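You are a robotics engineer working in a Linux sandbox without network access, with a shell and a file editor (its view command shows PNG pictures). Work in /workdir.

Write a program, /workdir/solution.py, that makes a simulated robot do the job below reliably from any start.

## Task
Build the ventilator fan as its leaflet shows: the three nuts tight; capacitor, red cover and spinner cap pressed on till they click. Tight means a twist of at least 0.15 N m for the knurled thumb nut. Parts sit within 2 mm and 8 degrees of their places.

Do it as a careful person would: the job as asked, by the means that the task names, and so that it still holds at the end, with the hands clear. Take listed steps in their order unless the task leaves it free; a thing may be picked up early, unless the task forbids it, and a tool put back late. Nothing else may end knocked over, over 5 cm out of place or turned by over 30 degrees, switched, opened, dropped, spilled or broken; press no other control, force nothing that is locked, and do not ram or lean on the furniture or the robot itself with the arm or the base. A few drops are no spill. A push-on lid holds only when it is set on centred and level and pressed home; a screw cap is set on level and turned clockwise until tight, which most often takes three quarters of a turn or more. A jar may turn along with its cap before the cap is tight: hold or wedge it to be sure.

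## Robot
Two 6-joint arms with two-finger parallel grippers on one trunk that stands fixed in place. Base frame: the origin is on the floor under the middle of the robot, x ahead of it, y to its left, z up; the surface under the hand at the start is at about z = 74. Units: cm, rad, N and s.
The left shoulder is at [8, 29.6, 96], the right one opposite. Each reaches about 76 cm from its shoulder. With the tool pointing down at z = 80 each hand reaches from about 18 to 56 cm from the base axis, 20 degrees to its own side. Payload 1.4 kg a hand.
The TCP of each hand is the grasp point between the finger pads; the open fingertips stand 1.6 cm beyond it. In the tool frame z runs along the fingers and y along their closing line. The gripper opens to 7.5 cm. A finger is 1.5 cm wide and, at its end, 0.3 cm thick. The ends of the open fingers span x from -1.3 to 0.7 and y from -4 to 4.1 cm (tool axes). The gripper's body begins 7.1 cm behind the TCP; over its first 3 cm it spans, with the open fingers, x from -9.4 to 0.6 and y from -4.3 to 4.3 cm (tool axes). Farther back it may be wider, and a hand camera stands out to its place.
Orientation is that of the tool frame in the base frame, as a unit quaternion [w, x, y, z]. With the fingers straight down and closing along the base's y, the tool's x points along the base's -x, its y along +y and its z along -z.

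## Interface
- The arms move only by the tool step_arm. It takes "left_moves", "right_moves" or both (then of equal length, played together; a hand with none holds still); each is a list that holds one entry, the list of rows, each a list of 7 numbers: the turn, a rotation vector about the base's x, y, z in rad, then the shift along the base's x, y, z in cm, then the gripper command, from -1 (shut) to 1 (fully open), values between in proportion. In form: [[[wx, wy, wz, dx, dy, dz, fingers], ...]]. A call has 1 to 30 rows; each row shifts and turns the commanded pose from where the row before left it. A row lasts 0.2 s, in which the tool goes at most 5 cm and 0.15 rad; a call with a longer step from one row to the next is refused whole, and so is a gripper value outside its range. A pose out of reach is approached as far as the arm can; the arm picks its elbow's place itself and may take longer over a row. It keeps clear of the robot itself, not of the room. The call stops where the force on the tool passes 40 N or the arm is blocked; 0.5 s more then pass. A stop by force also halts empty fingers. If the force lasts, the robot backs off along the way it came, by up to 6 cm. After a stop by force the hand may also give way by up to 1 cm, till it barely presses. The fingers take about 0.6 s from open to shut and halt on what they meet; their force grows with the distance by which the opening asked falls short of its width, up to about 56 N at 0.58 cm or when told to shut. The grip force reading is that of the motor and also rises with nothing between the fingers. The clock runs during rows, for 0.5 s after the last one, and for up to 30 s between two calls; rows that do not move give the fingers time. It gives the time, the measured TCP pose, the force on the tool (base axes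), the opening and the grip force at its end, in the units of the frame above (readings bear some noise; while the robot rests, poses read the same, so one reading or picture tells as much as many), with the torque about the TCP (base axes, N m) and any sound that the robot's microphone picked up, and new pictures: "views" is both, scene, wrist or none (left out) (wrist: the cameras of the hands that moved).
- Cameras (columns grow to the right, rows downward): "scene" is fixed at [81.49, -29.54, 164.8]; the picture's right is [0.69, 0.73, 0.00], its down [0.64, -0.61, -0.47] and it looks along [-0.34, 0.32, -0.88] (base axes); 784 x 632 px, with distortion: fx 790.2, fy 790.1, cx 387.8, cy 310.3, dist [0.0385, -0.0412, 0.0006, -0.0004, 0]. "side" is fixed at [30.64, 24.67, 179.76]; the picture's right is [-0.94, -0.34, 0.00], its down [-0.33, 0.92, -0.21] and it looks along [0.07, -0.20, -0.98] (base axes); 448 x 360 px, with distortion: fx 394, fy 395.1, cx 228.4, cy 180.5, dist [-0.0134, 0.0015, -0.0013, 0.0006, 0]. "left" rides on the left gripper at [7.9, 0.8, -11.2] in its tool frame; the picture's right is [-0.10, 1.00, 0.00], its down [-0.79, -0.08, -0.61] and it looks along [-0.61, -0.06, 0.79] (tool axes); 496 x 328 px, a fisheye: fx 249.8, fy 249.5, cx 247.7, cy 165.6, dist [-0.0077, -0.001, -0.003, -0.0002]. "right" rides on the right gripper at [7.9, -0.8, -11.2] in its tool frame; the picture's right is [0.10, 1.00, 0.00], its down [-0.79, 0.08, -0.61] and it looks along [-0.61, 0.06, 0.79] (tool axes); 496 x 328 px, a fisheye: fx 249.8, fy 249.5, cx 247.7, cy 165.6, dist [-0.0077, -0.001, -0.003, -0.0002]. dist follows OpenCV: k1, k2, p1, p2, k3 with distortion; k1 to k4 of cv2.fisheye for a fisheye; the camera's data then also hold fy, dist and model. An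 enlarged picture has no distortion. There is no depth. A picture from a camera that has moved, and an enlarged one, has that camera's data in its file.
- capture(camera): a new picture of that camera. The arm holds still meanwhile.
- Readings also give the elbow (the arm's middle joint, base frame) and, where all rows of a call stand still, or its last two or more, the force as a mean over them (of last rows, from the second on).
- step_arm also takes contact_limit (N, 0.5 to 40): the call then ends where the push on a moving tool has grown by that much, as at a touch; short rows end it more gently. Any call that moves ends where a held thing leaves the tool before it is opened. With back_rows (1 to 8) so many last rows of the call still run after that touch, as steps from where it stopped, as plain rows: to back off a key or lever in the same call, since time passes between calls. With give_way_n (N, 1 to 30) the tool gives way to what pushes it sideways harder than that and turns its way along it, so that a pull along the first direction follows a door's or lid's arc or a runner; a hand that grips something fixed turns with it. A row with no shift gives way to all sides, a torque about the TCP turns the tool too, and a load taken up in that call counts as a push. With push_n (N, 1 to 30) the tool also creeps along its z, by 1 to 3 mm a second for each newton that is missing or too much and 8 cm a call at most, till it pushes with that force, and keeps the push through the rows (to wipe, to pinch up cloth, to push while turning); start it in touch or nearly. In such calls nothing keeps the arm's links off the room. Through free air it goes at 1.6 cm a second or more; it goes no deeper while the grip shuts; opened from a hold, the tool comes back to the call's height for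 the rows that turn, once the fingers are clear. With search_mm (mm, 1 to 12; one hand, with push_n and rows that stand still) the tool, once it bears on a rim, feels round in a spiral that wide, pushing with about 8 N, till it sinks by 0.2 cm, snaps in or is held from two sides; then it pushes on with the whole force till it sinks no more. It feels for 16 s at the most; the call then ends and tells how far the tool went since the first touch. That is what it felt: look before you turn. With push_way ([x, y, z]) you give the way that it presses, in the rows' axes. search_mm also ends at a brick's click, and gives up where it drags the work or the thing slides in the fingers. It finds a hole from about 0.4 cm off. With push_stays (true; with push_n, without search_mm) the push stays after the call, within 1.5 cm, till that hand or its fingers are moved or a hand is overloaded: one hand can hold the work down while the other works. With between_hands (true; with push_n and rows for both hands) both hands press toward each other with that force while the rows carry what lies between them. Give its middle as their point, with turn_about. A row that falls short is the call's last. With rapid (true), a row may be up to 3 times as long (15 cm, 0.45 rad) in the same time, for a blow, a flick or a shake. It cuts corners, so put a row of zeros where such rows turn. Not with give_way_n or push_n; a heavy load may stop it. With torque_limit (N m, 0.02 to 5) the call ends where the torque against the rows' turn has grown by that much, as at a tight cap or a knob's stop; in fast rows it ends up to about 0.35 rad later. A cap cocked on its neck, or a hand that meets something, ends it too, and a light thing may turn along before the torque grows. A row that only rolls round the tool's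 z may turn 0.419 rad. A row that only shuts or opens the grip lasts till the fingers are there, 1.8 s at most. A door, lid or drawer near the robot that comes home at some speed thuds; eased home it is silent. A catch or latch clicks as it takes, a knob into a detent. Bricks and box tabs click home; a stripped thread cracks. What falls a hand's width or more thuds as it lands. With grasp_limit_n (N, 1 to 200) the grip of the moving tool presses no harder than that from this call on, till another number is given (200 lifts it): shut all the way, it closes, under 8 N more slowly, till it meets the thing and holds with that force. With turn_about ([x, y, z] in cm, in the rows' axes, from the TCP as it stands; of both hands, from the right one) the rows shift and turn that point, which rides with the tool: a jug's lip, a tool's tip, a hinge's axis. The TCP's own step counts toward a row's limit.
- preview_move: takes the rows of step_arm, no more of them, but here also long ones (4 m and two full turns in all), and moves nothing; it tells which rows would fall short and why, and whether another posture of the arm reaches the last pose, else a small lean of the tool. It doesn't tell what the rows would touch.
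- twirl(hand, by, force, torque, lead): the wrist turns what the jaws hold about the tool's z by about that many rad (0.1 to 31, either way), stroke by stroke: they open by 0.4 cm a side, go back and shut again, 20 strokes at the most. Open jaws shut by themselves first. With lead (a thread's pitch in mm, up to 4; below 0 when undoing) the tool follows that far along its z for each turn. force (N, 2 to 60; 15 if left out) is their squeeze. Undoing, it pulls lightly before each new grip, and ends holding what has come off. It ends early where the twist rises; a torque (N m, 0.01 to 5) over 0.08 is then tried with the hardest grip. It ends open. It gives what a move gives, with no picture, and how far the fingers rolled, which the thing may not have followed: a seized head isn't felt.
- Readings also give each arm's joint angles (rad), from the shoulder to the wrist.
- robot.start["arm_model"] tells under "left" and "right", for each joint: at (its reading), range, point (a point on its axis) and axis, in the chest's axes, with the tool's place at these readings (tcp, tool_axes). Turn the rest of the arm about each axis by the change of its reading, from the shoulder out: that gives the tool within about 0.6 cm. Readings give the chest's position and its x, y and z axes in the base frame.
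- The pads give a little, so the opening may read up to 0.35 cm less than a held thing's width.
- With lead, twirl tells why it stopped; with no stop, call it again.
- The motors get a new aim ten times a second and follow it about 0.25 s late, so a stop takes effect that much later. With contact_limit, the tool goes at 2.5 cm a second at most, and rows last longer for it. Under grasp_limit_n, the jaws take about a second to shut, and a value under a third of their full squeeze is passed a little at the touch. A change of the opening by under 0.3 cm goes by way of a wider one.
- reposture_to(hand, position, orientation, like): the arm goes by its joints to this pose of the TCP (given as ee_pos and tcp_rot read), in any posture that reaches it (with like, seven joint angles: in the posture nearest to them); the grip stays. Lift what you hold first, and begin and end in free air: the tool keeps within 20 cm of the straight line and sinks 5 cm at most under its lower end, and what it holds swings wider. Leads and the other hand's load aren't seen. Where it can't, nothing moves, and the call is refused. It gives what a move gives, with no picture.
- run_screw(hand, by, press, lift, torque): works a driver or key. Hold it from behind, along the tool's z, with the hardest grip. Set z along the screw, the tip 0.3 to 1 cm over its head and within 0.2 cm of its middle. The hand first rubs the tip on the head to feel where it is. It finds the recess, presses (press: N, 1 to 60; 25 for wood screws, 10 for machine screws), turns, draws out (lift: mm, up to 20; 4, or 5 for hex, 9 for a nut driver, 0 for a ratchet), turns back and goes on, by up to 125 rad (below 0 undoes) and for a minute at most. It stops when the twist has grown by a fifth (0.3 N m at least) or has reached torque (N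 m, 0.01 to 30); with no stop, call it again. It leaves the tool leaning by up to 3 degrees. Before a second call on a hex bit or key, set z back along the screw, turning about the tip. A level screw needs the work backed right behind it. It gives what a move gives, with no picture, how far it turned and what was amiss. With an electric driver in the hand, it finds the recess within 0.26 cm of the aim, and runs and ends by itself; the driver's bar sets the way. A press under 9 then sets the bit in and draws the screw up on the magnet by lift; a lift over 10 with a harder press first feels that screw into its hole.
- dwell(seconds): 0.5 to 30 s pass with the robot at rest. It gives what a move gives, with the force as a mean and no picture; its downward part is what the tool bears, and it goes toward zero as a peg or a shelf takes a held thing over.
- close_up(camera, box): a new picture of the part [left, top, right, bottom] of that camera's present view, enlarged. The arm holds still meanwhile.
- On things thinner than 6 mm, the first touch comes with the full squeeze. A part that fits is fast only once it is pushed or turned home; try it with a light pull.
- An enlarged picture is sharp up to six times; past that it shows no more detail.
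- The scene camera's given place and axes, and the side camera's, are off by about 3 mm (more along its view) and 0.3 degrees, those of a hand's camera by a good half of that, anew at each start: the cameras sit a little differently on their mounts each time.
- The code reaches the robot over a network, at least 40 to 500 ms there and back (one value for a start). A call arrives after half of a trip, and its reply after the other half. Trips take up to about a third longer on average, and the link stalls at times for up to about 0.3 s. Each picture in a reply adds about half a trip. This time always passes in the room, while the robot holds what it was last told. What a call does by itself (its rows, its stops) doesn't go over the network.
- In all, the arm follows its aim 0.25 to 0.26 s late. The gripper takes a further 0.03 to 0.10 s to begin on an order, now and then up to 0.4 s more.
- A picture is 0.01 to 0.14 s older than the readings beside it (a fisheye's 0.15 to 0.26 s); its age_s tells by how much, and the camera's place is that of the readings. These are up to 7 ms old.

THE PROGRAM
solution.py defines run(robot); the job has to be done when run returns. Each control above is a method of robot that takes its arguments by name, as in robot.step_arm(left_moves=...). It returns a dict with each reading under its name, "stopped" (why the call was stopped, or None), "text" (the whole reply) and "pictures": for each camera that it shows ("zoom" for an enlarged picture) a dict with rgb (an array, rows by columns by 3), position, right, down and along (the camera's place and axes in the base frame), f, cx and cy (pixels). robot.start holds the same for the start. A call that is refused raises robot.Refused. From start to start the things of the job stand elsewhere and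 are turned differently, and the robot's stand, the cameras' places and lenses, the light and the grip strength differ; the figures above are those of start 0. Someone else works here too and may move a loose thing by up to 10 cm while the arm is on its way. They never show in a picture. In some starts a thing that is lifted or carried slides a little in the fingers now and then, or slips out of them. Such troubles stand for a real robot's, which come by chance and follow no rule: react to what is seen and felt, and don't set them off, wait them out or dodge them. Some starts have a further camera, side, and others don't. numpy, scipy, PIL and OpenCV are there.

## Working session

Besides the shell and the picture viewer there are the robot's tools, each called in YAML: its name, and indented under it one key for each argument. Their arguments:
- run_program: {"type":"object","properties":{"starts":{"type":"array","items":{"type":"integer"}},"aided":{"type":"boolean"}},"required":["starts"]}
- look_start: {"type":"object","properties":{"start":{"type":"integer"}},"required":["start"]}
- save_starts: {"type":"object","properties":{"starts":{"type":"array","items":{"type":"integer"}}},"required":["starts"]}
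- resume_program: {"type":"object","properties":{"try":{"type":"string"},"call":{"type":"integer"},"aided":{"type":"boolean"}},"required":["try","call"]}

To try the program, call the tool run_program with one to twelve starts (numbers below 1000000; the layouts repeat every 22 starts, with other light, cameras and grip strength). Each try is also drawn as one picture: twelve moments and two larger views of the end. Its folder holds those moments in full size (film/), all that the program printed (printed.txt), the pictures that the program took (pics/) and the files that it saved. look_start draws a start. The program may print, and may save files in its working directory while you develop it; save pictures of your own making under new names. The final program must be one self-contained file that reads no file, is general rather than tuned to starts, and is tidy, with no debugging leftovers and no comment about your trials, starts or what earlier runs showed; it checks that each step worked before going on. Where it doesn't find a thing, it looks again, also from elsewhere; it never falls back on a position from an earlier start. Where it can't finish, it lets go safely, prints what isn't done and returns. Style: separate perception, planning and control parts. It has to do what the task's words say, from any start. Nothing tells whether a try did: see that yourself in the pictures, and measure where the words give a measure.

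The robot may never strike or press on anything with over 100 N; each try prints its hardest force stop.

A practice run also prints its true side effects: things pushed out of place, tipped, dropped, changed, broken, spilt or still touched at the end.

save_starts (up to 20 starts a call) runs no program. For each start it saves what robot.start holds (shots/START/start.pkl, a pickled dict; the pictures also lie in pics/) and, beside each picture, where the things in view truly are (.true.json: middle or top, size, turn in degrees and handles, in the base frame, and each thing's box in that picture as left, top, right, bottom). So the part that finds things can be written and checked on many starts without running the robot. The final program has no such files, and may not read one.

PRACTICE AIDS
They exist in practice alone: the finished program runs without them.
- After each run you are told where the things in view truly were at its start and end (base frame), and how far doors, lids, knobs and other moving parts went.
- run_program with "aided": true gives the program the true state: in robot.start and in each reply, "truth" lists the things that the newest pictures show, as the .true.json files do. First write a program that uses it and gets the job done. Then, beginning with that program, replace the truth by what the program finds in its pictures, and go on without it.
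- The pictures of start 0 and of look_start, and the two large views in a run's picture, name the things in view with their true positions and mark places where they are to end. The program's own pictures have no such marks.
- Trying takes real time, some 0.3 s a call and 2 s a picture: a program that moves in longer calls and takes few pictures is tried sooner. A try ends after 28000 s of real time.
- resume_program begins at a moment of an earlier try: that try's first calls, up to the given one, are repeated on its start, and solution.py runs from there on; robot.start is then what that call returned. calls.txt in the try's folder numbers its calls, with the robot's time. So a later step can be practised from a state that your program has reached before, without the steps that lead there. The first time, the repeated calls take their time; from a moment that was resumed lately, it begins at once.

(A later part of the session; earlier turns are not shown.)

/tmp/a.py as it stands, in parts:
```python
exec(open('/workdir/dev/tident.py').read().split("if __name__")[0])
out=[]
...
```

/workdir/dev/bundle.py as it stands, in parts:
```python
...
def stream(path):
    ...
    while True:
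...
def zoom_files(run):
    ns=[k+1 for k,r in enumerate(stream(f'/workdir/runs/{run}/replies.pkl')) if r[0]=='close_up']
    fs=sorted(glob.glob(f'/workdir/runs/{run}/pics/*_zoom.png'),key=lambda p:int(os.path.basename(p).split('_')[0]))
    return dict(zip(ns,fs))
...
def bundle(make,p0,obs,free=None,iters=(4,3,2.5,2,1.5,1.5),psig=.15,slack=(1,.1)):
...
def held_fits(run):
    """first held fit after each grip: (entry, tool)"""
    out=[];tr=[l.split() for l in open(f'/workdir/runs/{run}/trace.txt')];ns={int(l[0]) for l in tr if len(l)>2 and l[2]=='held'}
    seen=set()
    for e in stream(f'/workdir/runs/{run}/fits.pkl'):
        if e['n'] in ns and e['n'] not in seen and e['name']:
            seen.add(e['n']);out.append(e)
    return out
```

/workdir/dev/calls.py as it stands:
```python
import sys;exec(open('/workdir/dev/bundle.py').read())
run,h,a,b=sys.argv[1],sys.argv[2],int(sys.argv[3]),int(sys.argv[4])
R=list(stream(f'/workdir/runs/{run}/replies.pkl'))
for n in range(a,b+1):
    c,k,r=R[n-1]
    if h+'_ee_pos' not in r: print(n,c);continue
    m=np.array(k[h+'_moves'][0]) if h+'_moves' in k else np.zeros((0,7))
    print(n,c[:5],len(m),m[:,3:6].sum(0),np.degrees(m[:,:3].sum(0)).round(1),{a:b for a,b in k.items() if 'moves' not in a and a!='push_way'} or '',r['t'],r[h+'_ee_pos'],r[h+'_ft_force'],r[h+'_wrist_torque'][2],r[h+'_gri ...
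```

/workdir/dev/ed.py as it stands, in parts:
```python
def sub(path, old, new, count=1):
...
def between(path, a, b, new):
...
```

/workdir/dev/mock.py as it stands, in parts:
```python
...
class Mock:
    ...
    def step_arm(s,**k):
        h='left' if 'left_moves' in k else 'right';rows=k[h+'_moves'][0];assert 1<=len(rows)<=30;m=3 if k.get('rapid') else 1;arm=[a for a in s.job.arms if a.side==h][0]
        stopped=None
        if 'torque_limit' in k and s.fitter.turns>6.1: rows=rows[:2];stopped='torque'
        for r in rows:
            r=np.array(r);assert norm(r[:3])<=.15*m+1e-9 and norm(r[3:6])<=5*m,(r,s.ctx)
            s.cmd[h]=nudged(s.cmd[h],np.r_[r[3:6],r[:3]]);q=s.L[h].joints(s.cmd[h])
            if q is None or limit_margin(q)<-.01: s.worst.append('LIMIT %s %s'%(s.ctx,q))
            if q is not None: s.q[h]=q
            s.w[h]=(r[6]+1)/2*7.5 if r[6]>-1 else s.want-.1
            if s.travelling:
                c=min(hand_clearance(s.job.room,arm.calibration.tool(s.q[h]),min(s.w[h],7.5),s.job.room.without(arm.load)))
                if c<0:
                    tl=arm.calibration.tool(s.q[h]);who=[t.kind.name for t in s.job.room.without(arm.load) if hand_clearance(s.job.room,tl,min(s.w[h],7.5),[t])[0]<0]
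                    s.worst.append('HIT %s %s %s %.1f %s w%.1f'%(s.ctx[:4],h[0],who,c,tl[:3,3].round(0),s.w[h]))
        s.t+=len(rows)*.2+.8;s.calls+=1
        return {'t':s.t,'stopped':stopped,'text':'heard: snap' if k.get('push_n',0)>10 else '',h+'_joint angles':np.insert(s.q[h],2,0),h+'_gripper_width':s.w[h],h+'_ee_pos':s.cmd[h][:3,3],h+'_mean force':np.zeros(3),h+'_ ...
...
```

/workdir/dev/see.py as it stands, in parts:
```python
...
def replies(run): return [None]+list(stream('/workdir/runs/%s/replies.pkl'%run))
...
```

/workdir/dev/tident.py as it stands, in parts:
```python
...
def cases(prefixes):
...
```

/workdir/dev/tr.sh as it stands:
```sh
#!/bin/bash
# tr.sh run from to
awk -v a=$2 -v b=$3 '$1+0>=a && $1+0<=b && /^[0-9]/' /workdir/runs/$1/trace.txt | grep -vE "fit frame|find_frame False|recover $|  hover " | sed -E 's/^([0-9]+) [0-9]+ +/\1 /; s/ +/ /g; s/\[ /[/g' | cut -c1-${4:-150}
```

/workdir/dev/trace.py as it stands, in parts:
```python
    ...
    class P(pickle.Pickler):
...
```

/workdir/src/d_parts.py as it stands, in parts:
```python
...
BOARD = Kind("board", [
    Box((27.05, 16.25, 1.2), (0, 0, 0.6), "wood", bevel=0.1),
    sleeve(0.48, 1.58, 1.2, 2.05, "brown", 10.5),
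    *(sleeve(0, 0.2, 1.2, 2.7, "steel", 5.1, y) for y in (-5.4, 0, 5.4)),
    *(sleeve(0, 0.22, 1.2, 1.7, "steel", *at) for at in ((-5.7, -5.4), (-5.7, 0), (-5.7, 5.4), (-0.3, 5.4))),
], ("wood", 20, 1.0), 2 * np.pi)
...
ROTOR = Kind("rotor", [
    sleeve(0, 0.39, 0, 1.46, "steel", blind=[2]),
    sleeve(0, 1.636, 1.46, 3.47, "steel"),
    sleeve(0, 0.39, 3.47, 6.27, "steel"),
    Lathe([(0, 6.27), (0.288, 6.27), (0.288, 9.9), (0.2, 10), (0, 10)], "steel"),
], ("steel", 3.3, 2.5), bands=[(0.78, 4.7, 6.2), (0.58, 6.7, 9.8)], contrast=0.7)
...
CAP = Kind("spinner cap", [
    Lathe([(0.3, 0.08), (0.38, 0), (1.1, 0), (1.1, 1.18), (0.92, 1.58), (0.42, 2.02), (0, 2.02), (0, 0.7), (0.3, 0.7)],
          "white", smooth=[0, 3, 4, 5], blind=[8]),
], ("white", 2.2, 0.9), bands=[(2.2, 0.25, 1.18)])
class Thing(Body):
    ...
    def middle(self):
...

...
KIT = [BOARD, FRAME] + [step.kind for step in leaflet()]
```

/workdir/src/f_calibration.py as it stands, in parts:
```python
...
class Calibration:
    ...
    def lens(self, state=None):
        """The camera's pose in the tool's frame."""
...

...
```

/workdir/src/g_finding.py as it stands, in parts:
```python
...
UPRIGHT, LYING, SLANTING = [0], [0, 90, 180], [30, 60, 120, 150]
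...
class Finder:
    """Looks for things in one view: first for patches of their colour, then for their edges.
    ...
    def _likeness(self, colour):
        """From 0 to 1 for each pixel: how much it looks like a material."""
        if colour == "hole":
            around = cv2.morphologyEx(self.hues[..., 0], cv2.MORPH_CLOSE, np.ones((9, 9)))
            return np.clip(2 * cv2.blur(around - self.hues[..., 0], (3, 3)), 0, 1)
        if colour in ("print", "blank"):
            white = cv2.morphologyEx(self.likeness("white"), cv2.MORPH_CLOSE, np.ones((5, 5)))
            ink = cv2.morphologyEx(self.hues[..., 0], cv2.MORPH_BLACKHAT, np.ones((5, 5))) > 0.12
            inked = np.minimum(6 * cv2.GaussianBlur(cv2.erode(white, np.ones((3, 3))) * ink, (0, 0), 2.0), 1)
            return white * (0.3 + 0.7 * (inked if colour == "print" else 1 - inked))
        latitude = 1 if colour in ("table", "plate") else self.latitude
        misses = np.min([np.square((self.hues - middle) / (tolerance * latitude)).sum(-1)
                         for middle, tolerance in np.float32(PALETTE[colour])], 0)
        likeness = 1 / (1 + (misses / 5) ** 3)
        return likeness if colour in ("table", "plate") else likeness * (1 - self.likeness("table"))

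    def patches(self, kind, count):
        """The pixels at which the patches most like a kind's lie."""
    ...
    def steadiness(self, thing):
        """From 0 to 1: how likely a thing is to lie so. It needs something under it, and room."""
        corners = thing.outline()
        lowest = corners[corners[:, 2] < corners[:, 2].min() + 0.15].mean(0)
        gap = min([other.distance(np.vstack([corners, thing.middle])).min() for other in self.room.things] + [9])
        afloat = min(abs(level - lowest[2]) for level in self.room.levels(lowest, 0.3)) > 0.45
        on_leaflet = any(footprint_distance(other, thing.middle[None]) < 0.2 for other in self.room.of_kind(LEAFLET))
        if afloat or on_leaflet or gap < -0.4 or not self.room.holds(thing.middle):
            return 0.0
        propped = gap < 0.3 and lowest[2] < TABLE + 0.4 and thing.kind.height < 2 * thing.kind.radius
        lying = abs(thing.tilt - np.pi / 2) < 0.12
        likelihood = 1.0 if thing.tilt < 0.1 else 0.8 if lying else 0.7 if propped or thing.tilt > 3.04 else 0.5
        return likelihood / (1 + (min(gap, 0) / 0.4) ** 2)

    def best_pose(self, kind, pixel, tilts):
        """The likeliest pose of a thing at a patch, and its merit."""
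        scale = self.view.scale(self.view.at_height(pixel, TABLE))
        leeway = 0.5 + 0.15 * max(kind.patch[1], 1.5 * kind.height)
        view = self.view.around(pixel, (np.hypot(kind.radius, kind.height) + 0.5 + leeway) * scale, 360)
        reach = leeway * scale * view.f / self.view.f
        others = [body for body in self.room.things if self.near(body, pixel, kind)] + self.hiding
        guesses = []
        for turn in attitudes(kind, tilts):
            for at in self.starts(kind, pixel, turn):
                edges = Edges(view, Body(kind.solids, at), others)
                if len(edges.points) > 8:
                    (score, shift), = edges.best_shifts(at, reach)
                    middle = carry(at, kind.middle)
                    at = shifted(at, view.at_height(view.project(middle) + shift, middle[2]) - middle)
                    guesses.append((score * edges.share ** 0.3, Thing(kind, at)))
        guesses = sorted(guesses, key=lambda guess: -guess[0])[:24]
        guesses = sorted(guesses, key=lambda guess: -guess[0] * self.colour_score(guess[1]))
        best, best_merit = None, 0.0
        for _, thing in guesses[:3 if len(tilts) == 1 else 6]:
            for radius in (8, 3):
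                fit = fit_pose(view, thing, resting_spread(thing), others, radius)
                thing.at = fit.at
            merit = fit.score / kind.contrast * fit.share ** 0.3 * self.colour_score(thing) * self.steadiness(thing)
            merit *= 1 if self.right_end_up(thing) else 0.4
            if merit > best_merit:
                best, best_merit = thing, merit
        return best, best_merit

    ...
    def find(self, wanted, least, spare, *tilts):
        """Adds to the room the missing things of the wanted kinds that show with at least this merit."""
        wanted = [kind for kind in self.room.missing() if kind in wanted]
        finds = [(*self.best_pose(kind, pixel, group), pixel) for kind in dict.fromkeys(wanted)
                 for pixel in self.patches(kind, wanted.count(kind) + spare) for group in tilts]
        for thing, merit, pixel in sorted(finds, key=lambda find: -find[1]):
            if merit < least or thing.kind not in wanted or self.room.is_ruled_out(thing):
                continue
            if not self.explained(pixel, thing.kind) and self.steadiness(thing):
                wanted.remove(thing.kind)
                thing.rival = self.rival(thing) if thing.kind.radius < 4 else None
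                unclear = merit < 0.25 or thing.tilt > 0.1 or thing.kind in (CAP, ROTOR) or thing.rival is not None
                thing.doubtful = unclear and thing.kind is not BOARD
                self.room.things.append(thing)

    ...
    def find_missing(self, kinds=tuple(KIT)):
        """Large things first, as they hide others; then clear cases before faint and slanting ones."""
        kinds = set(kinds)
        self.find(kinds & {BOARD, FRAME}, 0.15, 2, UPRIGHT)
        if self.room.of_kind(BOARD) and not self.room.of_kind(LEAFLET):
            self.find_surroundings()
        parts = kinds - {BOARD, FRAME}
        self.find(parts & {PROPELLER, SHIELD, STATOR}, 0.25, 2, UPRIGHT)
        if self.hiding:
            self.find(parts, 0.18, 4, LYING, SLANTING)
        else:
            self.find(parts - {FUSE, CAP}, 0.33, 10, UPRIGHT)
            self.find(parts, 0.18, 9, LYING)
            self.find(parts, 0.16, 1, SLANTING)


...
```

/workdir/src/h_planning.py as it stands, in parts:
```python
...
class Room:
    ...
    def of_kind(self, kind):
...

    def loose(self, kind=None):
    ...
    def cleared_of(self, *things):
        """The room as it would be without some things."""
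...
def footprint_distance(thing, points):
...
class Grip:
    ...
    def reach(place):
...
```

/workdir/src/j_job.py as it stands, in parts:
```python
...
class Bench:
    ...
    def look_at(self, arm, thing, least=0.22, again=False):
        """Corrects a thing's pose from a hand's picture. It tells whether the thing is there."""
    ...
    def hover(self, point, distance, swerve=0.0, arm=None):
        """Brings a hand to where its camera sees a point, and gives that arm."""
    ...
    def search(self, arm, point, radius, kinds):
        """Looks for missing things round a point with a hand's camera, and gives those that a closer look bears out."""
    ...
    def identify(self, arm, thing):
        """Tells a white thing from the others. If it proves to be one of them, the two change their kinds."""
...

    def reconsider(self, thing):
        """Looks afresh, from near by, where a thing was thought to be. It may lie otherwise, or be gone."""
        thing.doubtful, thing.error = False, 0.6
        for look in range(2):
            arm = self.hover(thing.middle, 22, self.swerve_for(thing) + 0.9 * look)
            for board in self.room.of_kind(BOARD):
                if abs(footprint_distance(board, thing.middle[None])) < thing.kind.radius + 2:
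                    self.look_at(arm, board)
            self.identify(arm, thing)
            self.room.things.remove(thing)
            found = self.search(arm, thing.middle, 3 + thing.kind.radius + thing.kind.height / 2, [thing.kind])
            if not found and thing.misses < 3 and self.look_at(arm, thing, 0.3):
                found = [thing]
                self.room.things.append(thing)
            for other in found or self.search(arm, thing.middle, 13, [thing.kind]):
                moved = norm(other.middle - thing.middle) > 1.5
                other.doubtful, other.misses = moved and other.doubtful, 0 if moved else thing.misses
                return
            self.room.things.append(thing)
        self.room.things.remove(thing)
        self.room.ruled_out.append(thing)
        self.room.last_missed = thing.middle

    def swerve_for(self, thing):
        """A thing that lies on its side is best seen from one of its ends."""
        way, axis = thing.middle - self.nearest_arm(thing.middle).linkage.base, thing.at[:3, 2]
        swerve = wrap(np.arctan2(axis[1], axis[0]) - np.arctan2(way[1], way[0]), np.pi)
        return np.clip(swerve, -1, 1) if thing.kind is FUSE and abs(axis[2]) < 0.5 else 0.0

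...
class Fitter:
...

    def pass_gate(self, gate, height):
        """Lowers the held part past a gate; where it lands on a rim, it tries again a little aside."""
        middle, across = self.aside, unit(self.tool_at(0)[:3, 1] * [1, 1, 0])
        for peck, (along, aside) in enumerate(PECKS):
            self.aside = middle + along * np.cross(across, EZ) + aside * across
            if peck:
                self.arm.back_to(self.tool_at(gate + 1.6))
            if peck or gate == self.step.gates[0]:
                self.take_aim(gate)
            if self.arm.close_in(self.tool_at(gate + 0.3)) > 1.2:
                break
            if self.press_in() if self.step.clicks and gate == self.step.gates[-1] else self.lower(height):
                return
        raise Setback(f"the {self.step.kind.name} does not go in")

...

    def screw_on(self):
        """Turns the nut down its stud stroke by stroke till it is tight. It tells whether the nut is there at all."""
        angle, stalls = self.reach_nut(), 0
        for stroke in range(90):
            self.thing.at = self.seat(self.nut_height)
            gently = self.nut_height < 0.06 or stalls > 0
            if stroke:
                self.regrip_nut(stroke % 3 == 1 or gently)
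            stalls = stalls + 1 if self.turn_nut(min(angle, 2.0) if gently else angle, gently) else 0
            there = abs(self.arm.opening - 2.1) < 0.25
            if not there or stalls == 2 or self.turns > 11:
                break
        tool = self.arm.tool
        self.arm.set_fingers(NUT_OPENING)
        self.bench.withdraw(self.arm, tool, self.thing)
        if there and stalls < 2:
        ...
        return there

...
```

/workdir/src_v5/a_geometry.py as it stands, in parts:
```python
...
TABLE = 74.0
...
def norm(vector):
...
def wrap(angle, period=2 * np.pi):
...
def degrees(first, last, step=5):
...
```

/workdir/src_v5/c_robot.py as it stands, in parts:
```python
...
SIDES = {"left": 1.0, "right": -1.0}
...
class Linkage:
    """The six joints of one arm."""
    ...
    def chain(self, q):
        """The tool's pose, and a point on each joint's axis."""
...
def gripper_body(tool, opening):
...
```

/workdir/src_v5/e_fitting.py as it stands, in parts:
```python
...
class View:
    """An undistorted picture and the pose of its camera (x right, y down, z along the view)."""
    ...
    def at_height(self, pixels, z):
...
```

```bash
cd /workdir && export OPENBLAS_NUM_THREADS=1; cat > /tmp/e.py <<'E'
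exec(open('dev/ed.py').read())
sub(G,'''            return np.clip(2 * cv2.blur(around - self.hues[..., 0], (3, 3)), 0, 1)
''','''            return np.clip(1.4 * cv2.blur((around - self.hues[..., 0]) * (around > 0.3), (3, 3)), 0, 1)
''')
sub(G,'''        propped = gap < 0.3 and''','''        propped = gap < 0.6 and''')
sub(G,'''        return likelihood / (1 + (min(gap, 0) / 0.4) ** 2)
''','''        return likelihood ** (0.55 if self.hiding else 1) / (1 + (min(gap, 0) / 0.5) ** 2)
''')
sub(G,'''            if merit > best_merit:
''','''            if merit > best_merit and (tilts is not SLANTING or abs(wrap(thing.tilt, np.pi / 2)) > 0.2):
''')
sub(G,'''                unclear = merit < 0.25 or thing.tilt > 0.1 or thing.kind in (CAP, ROTOR) or thing.rival is not None
''','''                if self.hiding:
                    unclear = merit < 0.45 or abs(wrap(thing.tilt, np.pi / 2)) > 0.2
                else:
                    unclear = merit < 0.3 or thing.tilt > 0.1 or thing.kind in (CAP, ROTOR) or thing.rival is not None
''')
between(J,'''    def reconsider(self, thing):''','''    def swerve_for''','''    def find_again(self, arm, thing):
        """Looks for a thing where it was, and then round about. It gives what takes its place in the room."""
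        self.room.things.remove(thing)
        found = self.search(arm, thing.middle, 3 + thing.kind.radius + thing.kind.height / 2, [thing.kind])
        if found or thing.misses >= 3 or not self.look_at(arm, thing, 0.3):
            for other in found or self.search(arm, thing.middle, 13, [thing.kind]):
                moved = norm(other.middle - thing.middle) > 1.5
                other.doubtful, other.misses = other.doubtful or moved, 0 if moved else thing.misses
                return other
            self.room.things.append(thing)
            return None
        self.room.things.append(thing)
        return thing

    def reconsider(self, thing):
        """Looks afresh, from near by, at a thing. It may lie otherwise, or be gone. Unclear finds need a second side."""
        thing.doubtful, thing.error, seen = True, 0.6, False
        for swerve in (0, 0.9, -0.9):
            arm = self.hover(thing.middle, 22, self.swerve_for(thing) + swerve)
            for board in self.room.of_kind(BOARD):
                if abs(footprint_distance(board, thing.middle[None])) < thing.kind.radius + 2:
                    self.look_at(arm, board)
            if seen and self.look_at(arm, thing, 0.4):
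                break
            self.identify(arm, thing)
            if found := self.find_again(arm, thing):
                thing, seen = found, True
            if not thing.doubtful or swerve and not seen:
                break
        thing.doubtful = False
        if not seen:
            self.room.things.remove(thing)
            self.room.ruled_out.append(thing)
            self.room.last_missed = thing.middle

''')
E
python /tmp/e.py; grep -n "def wrap" -A4 src/a_geometry.py; python /tmp/a.py
cat > dev/tslant.py <<'E'
exec(open('/workdir/dev/tident.py').read().split("if __name__")[0])
short={k.name.split()[-1]:k for k in KIT[2:]}
for run,n,kind,arm,q,p,job in cases(sys.argv[1].split(',')):
    tool=arm.calibration.tool(q);v=View(p,tool@arm.calibration.lens());pt=v.at_height(v.size/2,TABLE+1)
    room=job.room.cleared_of(*[t for t in job.room.loose() if t.kind is kind and norm((t.middle-pt)[:2])<8 or n>150])
    F=Finder(v,room,gripper_body(tool,7.5));px=F.patches(kind,4);out=[]
    for g in (LYING,SLANTING):
        t,m=max([F.best_pose(kind,x,g) for x in px]+[(None,0)],key=lambda f:f[1]);out.append((m,0 if t is None else np.degrees(t.tilt)))
    print('%s:%d %s %.2fT%d %.2fT%d%s'%(run[9:],n,kind.name.split()[-1][:5],*out[0],*out[1],' !!' if out[1][0]>max(out[0][0],.18) else ''),end=' | ',flush=True)
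E
timeout 550 python dev/tslant.py 016,018
```

```text
93:def wrap(angle, period=2 * np.pi):
94-    return (angle + period / 2) % period - period / 2
95-
96-
97-def yaw_of(at):
220 m0.58 T0 h0.27 | 221 m0.43 T0 h0.14 | 222 m0.56 T0 h0.02 | 223 m0.27 T0 h0.02 | 224 m0.57 T0 h0.00 | 225 m0.51 T0 h0.01 | 230 m0.20 T90 h0.00 | 231 m0.46 T0 h0.03 | 232 m0.52 T0 h0.02 | 233 m0.64 T0 h0.01 | 234 m0.56 T0 h0.01 | 239 m0.59 T0 h0.00 | 268 m0.62 T0 h0.01 | 268 m0.56 T0 h0.01 | 270 m0.52 T0 h0.01 | 271 m0.71 T0 h0.00 | 272 m0.51 T0 h0.01 | 273 m0.65 T0 h0.00 | 279 m0.33 T89 h0.02 | 280 m0.46 T0 h0.18 | 281 m0.40 T179 h1.00 | 282 m0.61 T0 h0.04 | 284 m0.54 T0 h0.02 | 285 m0.31 T89 h0.94
220:34 rotor 0.45T0 0.21T65 | 220:38 cap 0.58T0 0.40T57 | 220:46 beari 0.00T0 0.00T0 | 221:34 rotor 0.45T0 0.23T116 | 221:37 cap 0.43T0 0.25T52 | 221:41 stato 0.31T0 0.09T25 | 221:53 beari 0.06T90 0.02T27 | 221:523 beari 0.12T90 0.23T59 !! | 222:33 rotor 0.42T0 0.21T31 | 222:36 cap 0.56T0 0.34T21 | 222:39 capac 0.44T89 0.23T118 | 222:43 stato 0.39T0 0.10T27 | 222:137 capac 0.46T0 0.32T148 | 222:287 tube 0.28T90 0.17T62 | 222:295 tube 0.27T89 0.15T31 | 223:33 capac 0.47T90 0.20T121 | 223:36 rotor 0.35T90 0.18T63 | 223:40 cap 0.27T0 0.52T35 !! | 223:47 tube 0.00T90 0.00T29 | 223:60 tube 0.16T89 0.15T28 | 223:140 capac 0.54T0 0.27T153 | 223:300 tube 0.00T89 0.00T29 | 223:344 tube 0.06T89 0.07T28 | 223:349 tube 0.12T90 0.22T32 !! | 223:381 tube 0.00T0 0.00T0 | 223:388 tube 0.05T90 0.00T0 | 224:34 rotor 0.44T0 0.24T28 | 224:37 cap 0.57T0 0.32T55 | 224:104 carri 0.31T0 0.21T149 | 224:458 shiel 0.40T0 0.10T154 | 225:34 space 0.45T0 0.23T59 | 225:38 rotor 0.47T0 0.19T32 | 225:42 cap 0.51T0 0.33T28 | 225:46 carri 0.51T0 0.17T160 | 225:50 stato 0.38T0 0.10T25 | 225:54 rotor 0.44T0 0.18T29 | 225:766 colla 0.00T0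 0.00T0 | 230:34 rotor 0.47T0 0.18T117 | 230:38 cap 0.20T90 0.17T59 | 230:43 carri 0.37T90 0.20T116 | 230:47 stato 0.38T0 0.08T34 | 230:51 tube 0.34T0 0.21T29 | 230:132 carri 0.55T0 0.20T27 | 231:34 carri 0.41T90 0.25T51 | 231:37 rotor 0.30T0 0.17T28 | 231:40 cap 0.46T0 0.27T30 | 231:165 carri 0.53T177 0.36T118 | 231:211 carri 0.52T90 0.33T116 | 232:34 cap 0.52T0 0.30T53 | 232:37 capac 0.43T90 0.21T113 | 232:40 rotor 0.41T0 0.24T32 | 232:145 capac 0.45T0 0.29T151 | 233:32 rotor 0.41T0 0.17T121 | 233:35 stato 0.34T0 0.11T59 | 233:63 cap 0.64T0 0.39T50 | 233:264 tube 0.42T0 0.18T61 | 233:278 tube 0.45T0 0.23T28 | 234:34 nut 0.54T0 0.32T63 | 234:38 rotor 0.44T0 0.19T25 | 234:42 cap 0.56T0 0.32T52 | 234:152 cover 0.47T89 0.33T151 | 234:203 cover 0.55T0 0.30T19 | 234:442 beari 0.37T0 0.08T31 | 239:34 space 0.43T0 0.21T31 | 239:38 rotor 0.42T0 0.25T57 | 239:42 cap 0.59T0 0.31T51 | 239:46 carri 0.45T89 0.37T141 | 239:174 carri 0.50T0 0.23T26 | 239:359 stato 0.02T89 0.02T26 | 266:34 rotor 0.44T0 0.17T118 | 266:38 nut 0.47T0 0.23T63 | 266:44 capac 0.40T90 0.21T150 | 266:48 stato 0.38T0 0.10T23 | 266:166 capac 0.49T0 0.26T149 | 268:34 rotor 0.51T0 0.24T62 | 268:37 cap 0.62T0 0.37T52 | 268:245 tube 0.27T89 0.19T30 | 268:248 tube 0.28T89 0.17T30 | 268:452 beari 0.42T0 0.19T60 | 268:891 cap 0.56T0 0.35T34 | 270:34 capac 0.51T0 0.23T148 | 270:38 rotor 0.46T0 0.19T35 | 270:41 cap 0.52T0 0.29T55 | 271:34 tube 0.57T0 0.21T63 | 271:38 rotor 0.39T0 0.23T31 | 271:42 cap 0.71T0 0.42T52 | 272:34 rotor 0.39T0 0.28T124 | 272:37 cap 0.51T0 0.29T51 | 273:34 tube 0.52T0 0.30T28 | 273:38 rotor 0.43T0 0.26T33 | 273:42 cap 0.65T0 0.38T53 | 279:33 rotor 0.39T0 0.23T29 | 279:37 cap 0.33T89 0.29T34 | 279:41 tube 0.40T0 0.18T60 | 279:44 carri 0.23T90 0.21T59 | 279:54 tube 0.43T0 0.17T57 | 279:184 carri 0.16T89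 0.14T63 | 279:222 carri 0.13T89 0.13T62 | 279:316 carri 0.14T0 0.14T30 | 279:402 carri 0.53T89 0.45T105 | 280:29 rotor 0.36T0 0.23T32 | 280:33 cap 0.46T0 0.26T52 | 280:37 stato 0.32T0 0.08T24 | 281:33 cap 0.40T179 0.28T109 | 281:37 carri 0.48T0 0.22T20 | 281:40 rotor 0.38T0 0.23T32 | 281:48 beari 0.01T89 0.01T64 | 281:421 beari 0.01T0 0.01T35 | 281:437 beari 0.05T89 0.04T56 | 281:461 beari 0.01T0 0.01T57 | 282:33 rotor 0.53T0 0.27T32 | 282:36 cap 0.61T0 0.36T50 | 282:39 tube 0.31T90 0.25T63 | 282:53 tube 0.33T90 0.16T58 | 282:349 tube 0.34T90 0.17T58 | 284:40 cap 0.54T0 0.30T53 | 284:55 rotor 0.00T0 0.00T0 | 284:65 rotor 0.18T175 0.23T151 !! | 284:369 rotor 0.28T90 0.25T35 | 284:393 rotor 0.24T89 0.21T147 | 284:396 rotor 0.02T89 0.02T32 | 284:414 rotor 0.01T89 0.01T59 | 284:438 rotor 0.00T0 0.00T0 | 284:441 rotor 0.00T0 0.00T0 | 284:444 rotor 0.01T89 0.02T31 | 284:469 rotor 0.01T89 0.01T60 | 284:508 rotor 0.37T0 0.20T30 | 284:1010 prope 0.14T89 0.11T147 | 285:33 rotor 0.43T0 0.25T29 | 285:36 cap 0.31T89 0.51T148 !! | 285:425 rotor 0.51T89 0.24T58 | 
```

```bash
cd /workdir && export OPENBLAS_NUM_THREADS=1; dev/tr.sh 018_start279 74 106 330; python dev/calls.py 018_start279 right 88 106; python - <<'E'
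exec(open('/workdir/dev/bundle.py').read())
print([n for n in zoom_files('018_start279') if 74<n<160])
E
```

```text
74 fit nut s0.41 sh1.00 d [-0.24 -0.06 0.06] [0. 0.1 -0.1] chi0
74 take Siting R frame[49.4 -8.5 74. ] cost 0.5 tilt0 w6.7 o7.5
84 close_in 8 [0.03 -0.08 -0.1 ] 0.2
89 held w6.68 [0.12 -0.1 0.18 -0. -0.01 0. ]
89 put_down R [33. -4. 74.]
90 !! step_arm None right hand out of reach, approached as far as the arm can: row 5 (row 5: joint 4 at its end (1 is at the shoulder); short by 1.0 cm and 0.0 rad)
97 close_in 6 [-0.1 1.33 -1.41] 12.5
98 let_go R
103 unload 5 F [0.1, -5.6, 13.3]
106 fit
106 take Errand L capacitor[68.7 12.6 74. ] cost 1.3 tilt39 w2.5 o4.1
88 step_ 3 [-0.05  0.16  1.65] [ 0.2 -0.3 -0.1]  138.2 [48.14, -7.87, 77.8] [1.1, -0.1, -9.4] 0.04 6.68 
89 close_up
90 step_ 19 [-15.76   4.33   1.13] [ 0.9 -2.7 59.6]  141.3 [45.75, -9.09, 90.81] [14.6, 7.6, -5.9] -0.01 6.68 
91 close_up
92 step_ 20 [-12.03   4.99 -12.89] [ 1.2 -2.2 53.5]  147.1 [32.99, -5.38, 79.71] [2.0, 1.6, -5.0] 0.01 6.69 
93 step_ 4 [-0.41  1.31 -1.82] [ 0.4 -0.6  4.5]  148.5 [32.32, -5.34, 79.05] [-0.4, -0.8, 1.3] -0.14 6.69 
94 step_ 3 [ 0.06  1.25 -1.21] [-0.  0. -0.]  149.8 [32.32, -5.2, 78.91] [-2.9, -8.2, 8.0] 0.1 6.69 
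95 step_ 3 [ 0.04  1.17 -1.06] [-0.  0. -0.]  151.1 [32.4, -5.09, 78.82] [-3.3, -8.7, 13.0] 0.08 6.69 
96 step_ 3 [-0.    1.12 -1.  ] [-0.  0. -0.]  152.3 [32.39, -5.02, 78.74] [-3.7, -10.3, 16.4] 0.14 6.69 
97 step_ 3 [-0.07  0.99 -0.97] [-0.  0. -0.]  153.7 [32.44, -4.92, 78.64] [-2.5, -12.4, 19.5] 0.19 6.69 
98 step_ 3 [-0.  -0.  -0.7] [-0.  0.  0.]  155.0 [32.49, -4.73, 78.4] [-3.2, -10.4, 21.1] 0.15 6.67 
99 step_ 2 [0.  0.  0.4] [0. 0. 0.]  156.0 [32.49, -4.73, 78.44] [0.2, -6.8, 19.1] 0.1 6.67 
100 step_ 2 [0.  0.  0.4] [0. 0. 0.]  157.1 [32.5, -4.72, 78.45] [-0.8, -6.2, 17.6] 0.12 6.67 
101 step_ 2 [0.  0.  0.4] [0. 0. 0.]  158.2 [32.49, -4.71, 78.46] [-0.8, -7.2, 16.1] 0.09 6.67 
102 step_ 2 [0.  0.  0.4] [0. 0. 0.]  159.2 [32.5, -4.71, 78.49] [0.4, -5.6, 14.0] 0.04 6.67 
103 step_ 2 [0.  0.  0.4] [0. 0. 0.]  160.3 [32.5, -4.68, 78.53] [0.1, -5.6, 13.3] 0.1 6.67 
104 step_ 2 [0. 0. 0.] [0. 0. 0.]  161.6 [33.05, 0.75, 76.58] [-1.8, -3.0, 2.3] -0.05 7.5 
105 step_ 9 [-0.69 -5.19  5.31] [-13.2  -0.1  -0.5]  164.2 [32.29, -3.61, 81.03] [-2.4, -2.8, 0.2] 0.0 7.5 
106 close_up
[76, 89, 91, 106, 109, 117, 119, 125, 127, 136, 138, 139, 153, 154, 157]
```

```bash
cd /workdir && export OPENBLAS_NUM_THREADS=1; cat > /tmp/a.py <<'E'
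exec(open('/workdir/dev/bundle.py').read())
import re
for run in sorted(r for r in os.listdir('runs') if r[:3] in('016','018')):
    last={};L=open(f'runs/{run}/trace.txt').read().splitlines()
    for n,(c,k,r) in enumerate(stream(f'runs/{run}/replies.pkl'),1):
        if c=='step_arm':
            h='left' if 'left_moves' in k else 'right';m=np.array(k[h+'_moves'][0])
            if 'out of reach' in r['text'] and h in last:
                t=re.search(r'out of reach.*',r['text'])[0];i=next(i for i,l in enumerate(L) if l.startswith('%d '%n) and '!!' in l)
                ctx=[l.split()[2] for l in L[:i] if len(l.split())>2 and l.split()[2] in('hover','take','put_down','set_in','rake','survey','let_go','pass_gate','screw_on')][-1:]
                print(run[9:],n,h[0],ctx,len(m),'miss %.1f'%norm(last[h]+m[:,3:6].sum(0)-r[h+'_ee_pos']),np.round(r[h+'_ee_pos']),t[46:].replace(' (1 is at the shoulder)','')[:80])
        for h in SIDES:
            if h+'_ee_pos' in r: last[h]=np.array(r[h+'_ee_pos'])
E
python /tmp/a.py | cut -c1-170 | head -70; grep -n "def limit_margin" -B12 -A4 src/c_robot.py | head -50
```

```text
223 56 r ['hover'] 9 miss 1.1 [ 25. -34.  89.] : row 8 (row 8: the arm would meet the robot's body; short by 0.6 cm and 0.0 rad
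223 59 r ['hover'] 8 miss 5.7 [ 22. -36.  92.] : row 4 (row 4: the arm would meet the robot's body; short by 1.7 cm and 0.087 r
223 63 r ['hover'] 8 miss 7.3 [ 22. -36.  92.] : row 1 (row 1: the arm would meet the robot's body; short by 0.4 cm and 0.035 r
223 296 r ['hover'] 11 miss 2.6 [ 23. -35.  90.] : row 9 (row 9: the arm would meet the robot's body; short by 1.8 cm and 0.07 ra
223 299 r ['hover'] 6 miss 6.3 [ 22. -35.  92.] : row 3 (row 3: the arm would meet the robot's body; short by 3.0 cm and 0.035 r
223 304 r ['hover'] 11 miss 6.1 [ 22. -35.  92.] : row 2 (row 2: the arm would meet the robot's body; short by 0.7 cm and 0.087 r
223 320 r ['hover'] 11 miss 1.8 [ 24. -35.  90.] : row 9 (row 9: the arm would meet the robot's body; short by 0.7 cm and 0.035 r
223 322 r ['hover'] 10 miss 15.1 [ 24. -35.  89.] : row 1 (row 1: the arm would meet the robot's body; short by 0.3 cm and 0.017 r
224 48 l ['put_down'] 20 miss 10.2 [35. -4. 89.] : row 14 (row 14: joint 4 at its end; short by 0.8 cm and 0.122 rad)
233 55 l ['hover'] 7 miss 1.4 [22. 31. 93.] : row 5 (row 5: the arm would meet the robot's body; short by 0.4 cm and 0.0 rad
233 245 r ['set_in'] 30 miss 0.7 [49. -8. 89.] : row 30 (row 30: joint 4 at its end; short by 0.6 cm and 0.07 rad)
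239 405 l ['hover'] 9 miss 7.3 [22. 30. 93.] : row 5 (row 5: the arm would meet the robot's body; short by 1.8 cm and 0.017 r
239 472 l ['hover'] 9 miss 7.7 [22. 30. 93.] : row 5 (row 5: the arm would meet the robot's body; short by 2.0 cm and 0.017 r
239 540 l ['hover'] 9 miss 7.3 [22. 30. 93.] : row 5 (row 5: the arm would meet the robot's body; short by 1.6 cm and 0.017 r
239 606 l ['hover'] 9 miss 7.4 [22. 30. 93.] : row 5 (row 5: the arm would meet the robot's body; short by 1.7 cm and 0.017 r
239 650 l ['hover'] 9 miss 7.3 [22. 30. 93.] : row 5 (row 5: the arm would meet the robot's body; short by 1.4 cm and 0.017 r
239 694 l ['hover'] 9 miss 7.2 [22. 30. 93.] : row 5 (row 5: the arm would meet the robot's body; short by 1.6 cm and 0.017 r
272 68 r ['put_down'] 19 miss 20.7 [48. -8. 91.] : row 5 (row 5: joint 4 at its end; short by 1.3 cm and 0.0 rad)
279 90 r ['put_down'] 19 miss 18.7 [46. -9. 91.] : row 5 (row 5: joint 4 at its end; short by 1.0 cm and 0.0 rad)
279 209 r ['hover'] 9 miss 6.8 [ 25. -27.  88.] : row 5 (row 5: the arm would meet the robot's body; short by 2.1 cm and 0.105 r
279 271 l ['hover'] 14 miss 8.3 [18. 31. 96.] : row 10 (row 10: the arm would meet the robot's body; short by 1.7 cm and 0.035
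279 275 l ['hover'] 15 miss 3.9 [23. 31. 94.] : row 12 (row 12: the arm would meet the robot's body; short by 0.7 cm and 0.017
279 293 r ['hover'] 14 miss 1.0 [ 25. -33.  88.] : row 13 (row 13: the arm would meet the robot's body; short by 0.7 cm and 0.0 r
279 345 l ['hover'] 14 miss 8.4 [18. 31. 96.] : row 10 (row 10: the arm would meet the robot's body; short by 1.6 cm and 0.017
279 350 l ['hover'] 15 miss 3.8 [23. 31. 94.] : row 12 (row 12: the arm would meet the robot's body; short by 0.6 cm and 0.017
279 368 r ['hover'] 14 miss 1.1 [ 25. -33.  89.] : row 13 (row 13: the arm would meet the robot's body; short by 1.0 cm and 0.017
281 79 l ['hover'] 7 miss 3.5 [18. 31. 96.] : row 4 (row 4: the arm would meet the robot's body; short by 0.5 cm and 0.017 r
282 373 l ['let_go'] 6 miss 1.6 [38. 35. 79.] : row 5 (row 5: joint 4 at its end; short by 1.1 cm and 0.0 rad)
282 374 l ['let_go'] 3 miss 1.6 [38. 35. 79.] : row 1 (row 1: joint 4 at its end; short by 0.6 cm and 0.0 rad)
282 375 l ['let_go'] 3 miss 1.5 [38. 35. 79.] : row 1 (row 1: joint 4 at its end; short by 0.6 cm and 0.0 rad)
285 63 r ['hover'] 9 miss 1.2 [ 24. -35.  88.] : row 8 (row 8: the arm would meet the robot's body; short by 0.7 cm and 0.0 rad
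285 439 r ['set_in'] 25 miss 7.2 [36. -4. 97.] : row 21 (row 21: joint 4 at its end; short by 1.7 cm and 0.122 rad)
285 587 r ['hover'] 9 miss 1.1 [ 24. -35.  88.] : row 8 (row 8: the arm would meet the robot's body; short by 0.8 cm and 0.0 rad
285 626 r ['hover'] 9 miss 1.2 [ 24. -35.  88.] : row 8 (row 8: the arm would meet the robot's body; short by 0.7 cm and 0.0 rad
285 665 r ['hover'] 9 miss 1.3 [ 24. -35.  88.] : row 8 (row 8: the arm would meet the robot's body; short by 0.9 cm and 0.0 rad
285 704 r ['hover'] 9 miss 1.2 [ 24. -35.  88.] : row 8 (row 8: the arm would meet the robot's body; short by 0.8 cm and 0.0 rad
285 743 r ['hover'] 9 miss 1.1 [ 24. -35.  88.] : row 8 (row 8: the arm would meet the robot's body; short by 0.8 cm and 0.0 rad
285 782 r ['hover'] 9 miss 1.1 [ 24. -35.  88.] : row 8 (row 8: the arm would meet the robot's body; short by 0.8 cm and 0.0 rad
285 821 r ['hover'] 9 miss 1.2 [ 24. -35.  88.] : row 8 (row 8: the arm would meet the robot's body; short by 0.9 cm and 0.0 rad
285 860 r ['hover'] 9 miss 1.1 [ 24. -35.  88.] : row 8 (row 8: the arm would meet the robot's body; short by 0.8 cm and 0.0 rad
285 899 r ['hover'] 9 miss 1.1 [ 24. -35.  88.] : row 8 (row 8: the arm would meet the robot's body; short by 0.7 cm and 0.0 rad
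285 938 r ['hover'] 9 miss 1.3 [ 24. -35.  88.] : row 8 (row 8: the arm would meet the robot's body; short by 0.8 cm and 0.0 rad
52-        elbow = bend + np.arctan2(FOREARM[2], FOREARM[0])
53-        return np.array([-self.sign * swivel, shoulder, elbow, pitch - shoulder - elbow + np.pi,
54-                         np.pi / 2 + self.sign * lean, self.sign * roll])
55-
56-    def loads(self, q):
57-        """Roughly the torques of the arm's own weight on its three level joints, in N m."""
58-        tool, points = self.chain(q)
59-        out = unit(points[1] - points[0])
60-        masses = np.array([points[2], points[3], (points[4] + tool[:3, 3]) / 2]) @ out
61-        return np.array([0.1 * (masses[k:] - points[k + 1] @ out).sum() for k in range(3)])
62-
63-
64:def limit_margin(q):
65-    return min((q - LOWEST).min(), (HIGHEST - q).min())
66-
67-
68-FINGER_SECTIONS = [(FINGERTIP, -0.55, 0.22), (-1.1, -3.2, 0.65), (-3.9, -6.0, 2.1), (-5.0, -9.4, 2.8),
```

```bash
cd /workdir && export OPENBLAS_NUM_THREADS=1; sed -n 1,30p src/c_robot.py; cat > /tmp/a.py <<'E'
exec(open('/workdir/dev/bundle.py').read())
import re
ok=[];bad=[]
for run in sorted(r for r in os.listdir('runs') if r[:3] in('016','018')):
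    for n,(c,k,r) in enumerate(stream(f'runs/{run}/replies.pkl'),1):
        if c=='step_arm':
            h='left' if 'left_moves' in k else 'right';q=np.delete(r[h+'_joint angles'],2);L=Linkage(h,[0,0,96]);t,P=L.chain(q)
            row=np.r_[q,norm((t[:3,3]-L.base)[:2]),norm((P[-2]-L.base)[:2]),t[2,3]]
            if "robot's body" in r['text']: bad.append(row)
            elif "joint 4" in r['text']: print('J4',h,q)
            else: ok.append(row)
bad=np.array(bad);ok=np.array(ok);print(np.unique(bad.round(1),axis=0))
s=ok[(ok[:,7]<17)];s=np.unique(s.round(1),axis=0);print(len(s));print(s[np.argsort(s[:,7])][:60:3]);print(ok[:,2].max())
E
python /tmp/a.py
```

```text
# ======================================================================================
# Models: the arms and their grippers
# ======================================================================================

SIDES = {"left": 1.0, "right": -1.0}
LOWEST = np.array([-2.583, -1.535, 0.3, -1.535, 0.035, -2.059])
HIGHEST = np.array([3.019, 2.059, 3.054, 1.535, 3.106, 2.059])
UPPER_ARM, FOREARM, WRIST, HAND = 26.4, np.array([24.5, 0, 6.0]), 7.4, np.array([4.4, 0, 16.63])
DOWN = np.diag([-1.0, 1, -1])
FINGERTIP, WIDEST = 1.6, 7.5


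def tool_turn(heading, tilt=0.0):
    """Fingers that close level and lean from straight down toward a heading."""
    return rot([0, 0, heading]) @ rot([0, -tilt, 0]) @ DOWN


class Linkage:
    """The six joints of one arm."""

    def __init__(self, side, chest):
        self.sign = SIDES[side]
        self.base = np.array(chest) + [6, 30 * self.sign, 0]

    def chain(self, q):
        """The tool's pose, and a point on each joint's axis."""
        swivel = rot([0, 0, -self.sign * q[0]])
        shoulder = self.base + 2 * swivel[:, 0]
        elbow = shoulder + swivel @ [UPPER_ARM * np.sin(q[1]), 0, UPPER_ARM * np.cos(q[1])]
        wrist = elbow + swivel @ rot([0, q[1] + q[2] - np.pi / 2, 0]) @ FOREARM
J4 left [0.85 1.03 0.65 1.49 1.59 0.31]
J4 right [0.38 1.07 0.58 1.52 1.56 1.19]
J4 right [ 0.49  1.13  0.36  1.56  1.51 -0.34]
J4 right [ 0.53  0.98  0.68  1.51  1.54 -0.65]
J4 left [-0.11  1.16  1.03  1.53  1.62 -0.1 ]
J4 left [-0.11  1.16  1.03  1.53  1.62 -0.1 ]
J4 left [-0.12  1.16  1.03  1.53  1.62 -0.1 ]
J4 right [0.44 0.68 1.12 1.52 1.14 1.12]
[[-0.4 -0.4  2.4  1.   1.6  0.  17.1 16.4 92. ]
 [-0.4 -0.4  2.4  1.   1.6  0.  17.1 16.5 92. ]
 [-0.3 -0.4  2.4  1.   1.6  0.  16.9 16.4 91.7]
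 [-0.3 -0.3  2.4  0.8  1.6  0.  18.3 17.7 89.5]
 [-0.3 -0.3  2.4  0.8  1.6  0.  18.8 18.4 88.1]
 [-0.3 -0.3  2.4  0.9  1.6  0.  18.  17.6 89.9]
 [-0.2 -0.3  2.4  0.8  1.6  0.  18.8 18.4 88.1]
 [-0.2 -0.3  2.4  0.8  1.6  0.  18.8 18.4 88.2]
 [-0.2 -0.3  2.4  0.8  1.6  0.  18.8 18.5 88. ]
 [-0.2 -0.3  2.4  0.8  1.6  0.  18.9 18.3 88.2]
 [-0.2 -0.3  2.4  0.8  1.6  0.  18.9 18.3 88.3]
 [-0.2 -0.3  2.4  0.8  1.6  0.  19.  18.1 88.6]
 [-0.2 -0.3  2.4  0.8  1.6  0.  19.  18.4 88.1]
 [-0.2 -0.3  2.4  0.8  1.6  0.  19.  18.4 88.2]
 [-0.2 -0.3  2.4  0.8  1.6  0.1 18.9 18.3 88.2]
 [-0.2 -0.3  2.4  0.8  1.6  0.1 18.9 18.3 88.3]
 [-0.2 -0.3  2.5  0.7  1.6  0.1 19.4 17.3 88.5]
 [-0.2 -0.3  2.5  0.7  1.6  0.1 19.5 17.3 88.4]
 [-0.1 -0.7  2.3  1.2  1.6  0.  12.1 10.1 96. ]
 [-0.1 -0.7  2.3  1.2  1.6  0.  12.3 10.5 95.8]
 [-0.1 -0.7  2.3  1.2  1.6  0.1 12.  10.4 95.8]
 [-0.1 -0.5  2.4  1.   1.6  0.  16.5 14.5 93.7]
 [-0.1 -0.5  2.4  1.   1.6  0.  16.7 14.6 93.7]
 [-0.1 -0.5  2.4  1.1  1.6  0.1 15.6 15.4 93.2]
 [-0.  -0.5  2.4  1.   1.6  0.2 15.7 14.8 93.3]
 [-0.  -0.5  2.4  1.   1.6  0.2 15.8 14.8 93.1]
 [-0.  -0.5  2.4  1.   1.6  0.2 15.8 14.8 93.2]
 [-0.  -0.5  2.4  1.   1.6  0.2 15.8 14.9 93.2]
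 [-0.  -0.5  2.4  1.   1.6  0.2 15.9 14.9 93.1]
 [-0.  -0.5  2.4  1.   1.6  0.2 16.2 15.2 92.9]
 [ 0.1 -0.3  2.5  0.7  1.6  0.1 19.5 17.3 88.3]]
445
[[  0.8  -0.6   2.5   0.6   1.6   0.2  22.2  11.7  93. ]
 [ -0.3  -0.5   1.9   1.5   1.6   0.   14.3  13.5 104.4]
 [ -1.2  -0.5   1.9   1.5   1.6   0.   14.1  13.6 104.3]
 [  0.1  -0.4   2.7  -0.1   1.9   0.2  30.2  13.6  90.7]
 [ -0.3  -0.5   1.9   1.5   1.6  -0.   14.2  13.6 105.1]
 [  0.1   0.4   2.9  -1.1   1.9   0.2  30.3  13.7  77.9]
 [  0.   -0.5   1.9   1.5   1.6   0.   14.2  13.7 104.4]
 [  0.   -0.5   1.9   1.5   1.6   0.   14.5  13.8 104.7]
 [ -0.3  -0.5   1.9   1.5   1.6   0.   14.5  13.8 104.5]
 [  0.5  -0.5   1.9   1.5   1.6  -0.   14.4  13.8 104.2]
 [  0.   -0.5   1.9   1.5   1.6  -0.   14.4  13.8 104.1]
 [ -0.3  -0.5   1.9   1.5   1.6   0.   14.4  13.8 104.3]
 [ -0.   -0.5   1.9   1.5   1.6  -0.   14.3  13.9 104.4]
 [  0.   -0.4   1.9   1.5   1.6   0.   14.3  13.9 104.9]
 [  0.   -0.5   1.9   1.5   1.6   0.   14.6  13.9 104.6]
 [ -0.   -0.5   1.9   1.5   1.6   0.   14.3  13.9 104.1]
 [  0.5  -0.5   1.9   1.5   1.6   0.   14.1  13.9 104.4]
 [ -0.3  -0.4   1.9   1.5   1.6  -0.   14.6  13.9 104.8]
 [  0.   -0.5   1.9   1.5   1.6   0.   14.4  13.9 104.2]
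 [  0.   -0.4   1.9   1.5   1.6   0.   14.5  13.9 104.9]]
2.93
```

```bash
cd /workdir && export OPENBLAS_NUM_THREADS=1; sed -i 's/row=np.r_\[q,.*/row=np.r_[q,norm(carry(t,[7.9,0,-11.2])-L.base),0,t[2,3]]/; /^bad=np.array/d; /^s=ok/d; s/print(.J4.,h,q)/pass/' /tmp/a.py; echo "bad=np.array(bad);ok=np.array(ok);print(np.sort(bad[:,6]).round(1));print(np.sort(ok[:,6])[:60].round(1), np.percentile(ok[:,6],[1,2,5]))" >> /tmp/a.py; python /tmp/a.py; sed -n 31,55p src/c_robot.py
```

```text
[8.6 8.6 8.7 8.7 8.7 8.8 8.8 8.8 8.8 8.8 8.8 8.8 8.9 8.9 8.9 8.9 8.9 9.  9.  9.  9.  9.  9.  9.  9.  9.  9.1 9.1 9.1 9.1 9.1 9.1 9.1 9.1]
[ 9.2  9.2  9.2  9.3  9.3  9.4  9.4  9.4  9.4  9.4  9.4  9.4  9.5  9.5  9.5  9.5  9.5  9.5  9.5  9.6  9.6  9.7  9.9 10.  10.  10.  10.  10.  10.1 10.1 10.1 10.1 10.1
 10.1 10.1 10.2 10.2 10.3 10.3 10.4 10.4 10.4 10.5 10.5 10.5 10.5 10.6 10.6 11.  11.2 11.2 11.3 11.4 11.4 11.5 11.5 11.5 11.5 11.5 11.6] [18.01 18.26 18.85]
        turn = swivel @ rot([0, q[1] + q[2] + q[3] - np.pi, 0])
        knuckle = wrist - WRIST * turn[:, 2]
        turn = turn @ rot([self.sign * (q[4] - np.pi / 2), 0, 0]) @ rot([0, 0, self.sign * q[5]]) @ DOWN
        return pose(turn, knuckle + turn @ HAND), np.array([self.base, shoulder, elbow, wrist, knuckle])

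    def tool(self, q):
        return self.chain(q)[0]

    def joints(self, tool):
        """The joint angles for a pose of the tool, whatever their limits; None if it is too far."""
        x, y, z = tool[:3, 3] - tool[:3, :3] @ HAND - self.base
        swivel = np.arctan2(y, x)
        turn = rot([0, 0, -swivel]) @ tool[:3, :3] @ DOWN
        pitch, roll = np.arctan2(turn[0, 2], turn[2, 2]), np.arctan2(turn[1, 0], turn[1, 1])
        lean = -np.arcsin(np.clip(turn[1, 2], -1, 1))
        out, up, lower = np.hypot(x, y) - 2 + WRIST * np.sin(pitch), z + WRIST * np.cos(pitch), norm(FOREARM)
        cosine = (out ** 2 + up ** 2 - UPPER_ARM ** 2 - lower ** 2) / (2 * UPPER_ARM * lower)
        if abs(cosine) > 1:
            return None
        bend = np.arccos(cosine)
        shoulder = np.arctan2(out, up) - np.arctan2(lower * np.sin(bend), UPPER_ARM + lower * cosine)
        elbow = bend + np.arctan2(FOREARM[2], FOREARM[0])
        return np.array([-self.sign * swivel, shoulder, elbow, pitch - shoulder - elbow + np.pi,
                         np.pi / 2 + self.sign * lean, self.sign * roll])
```

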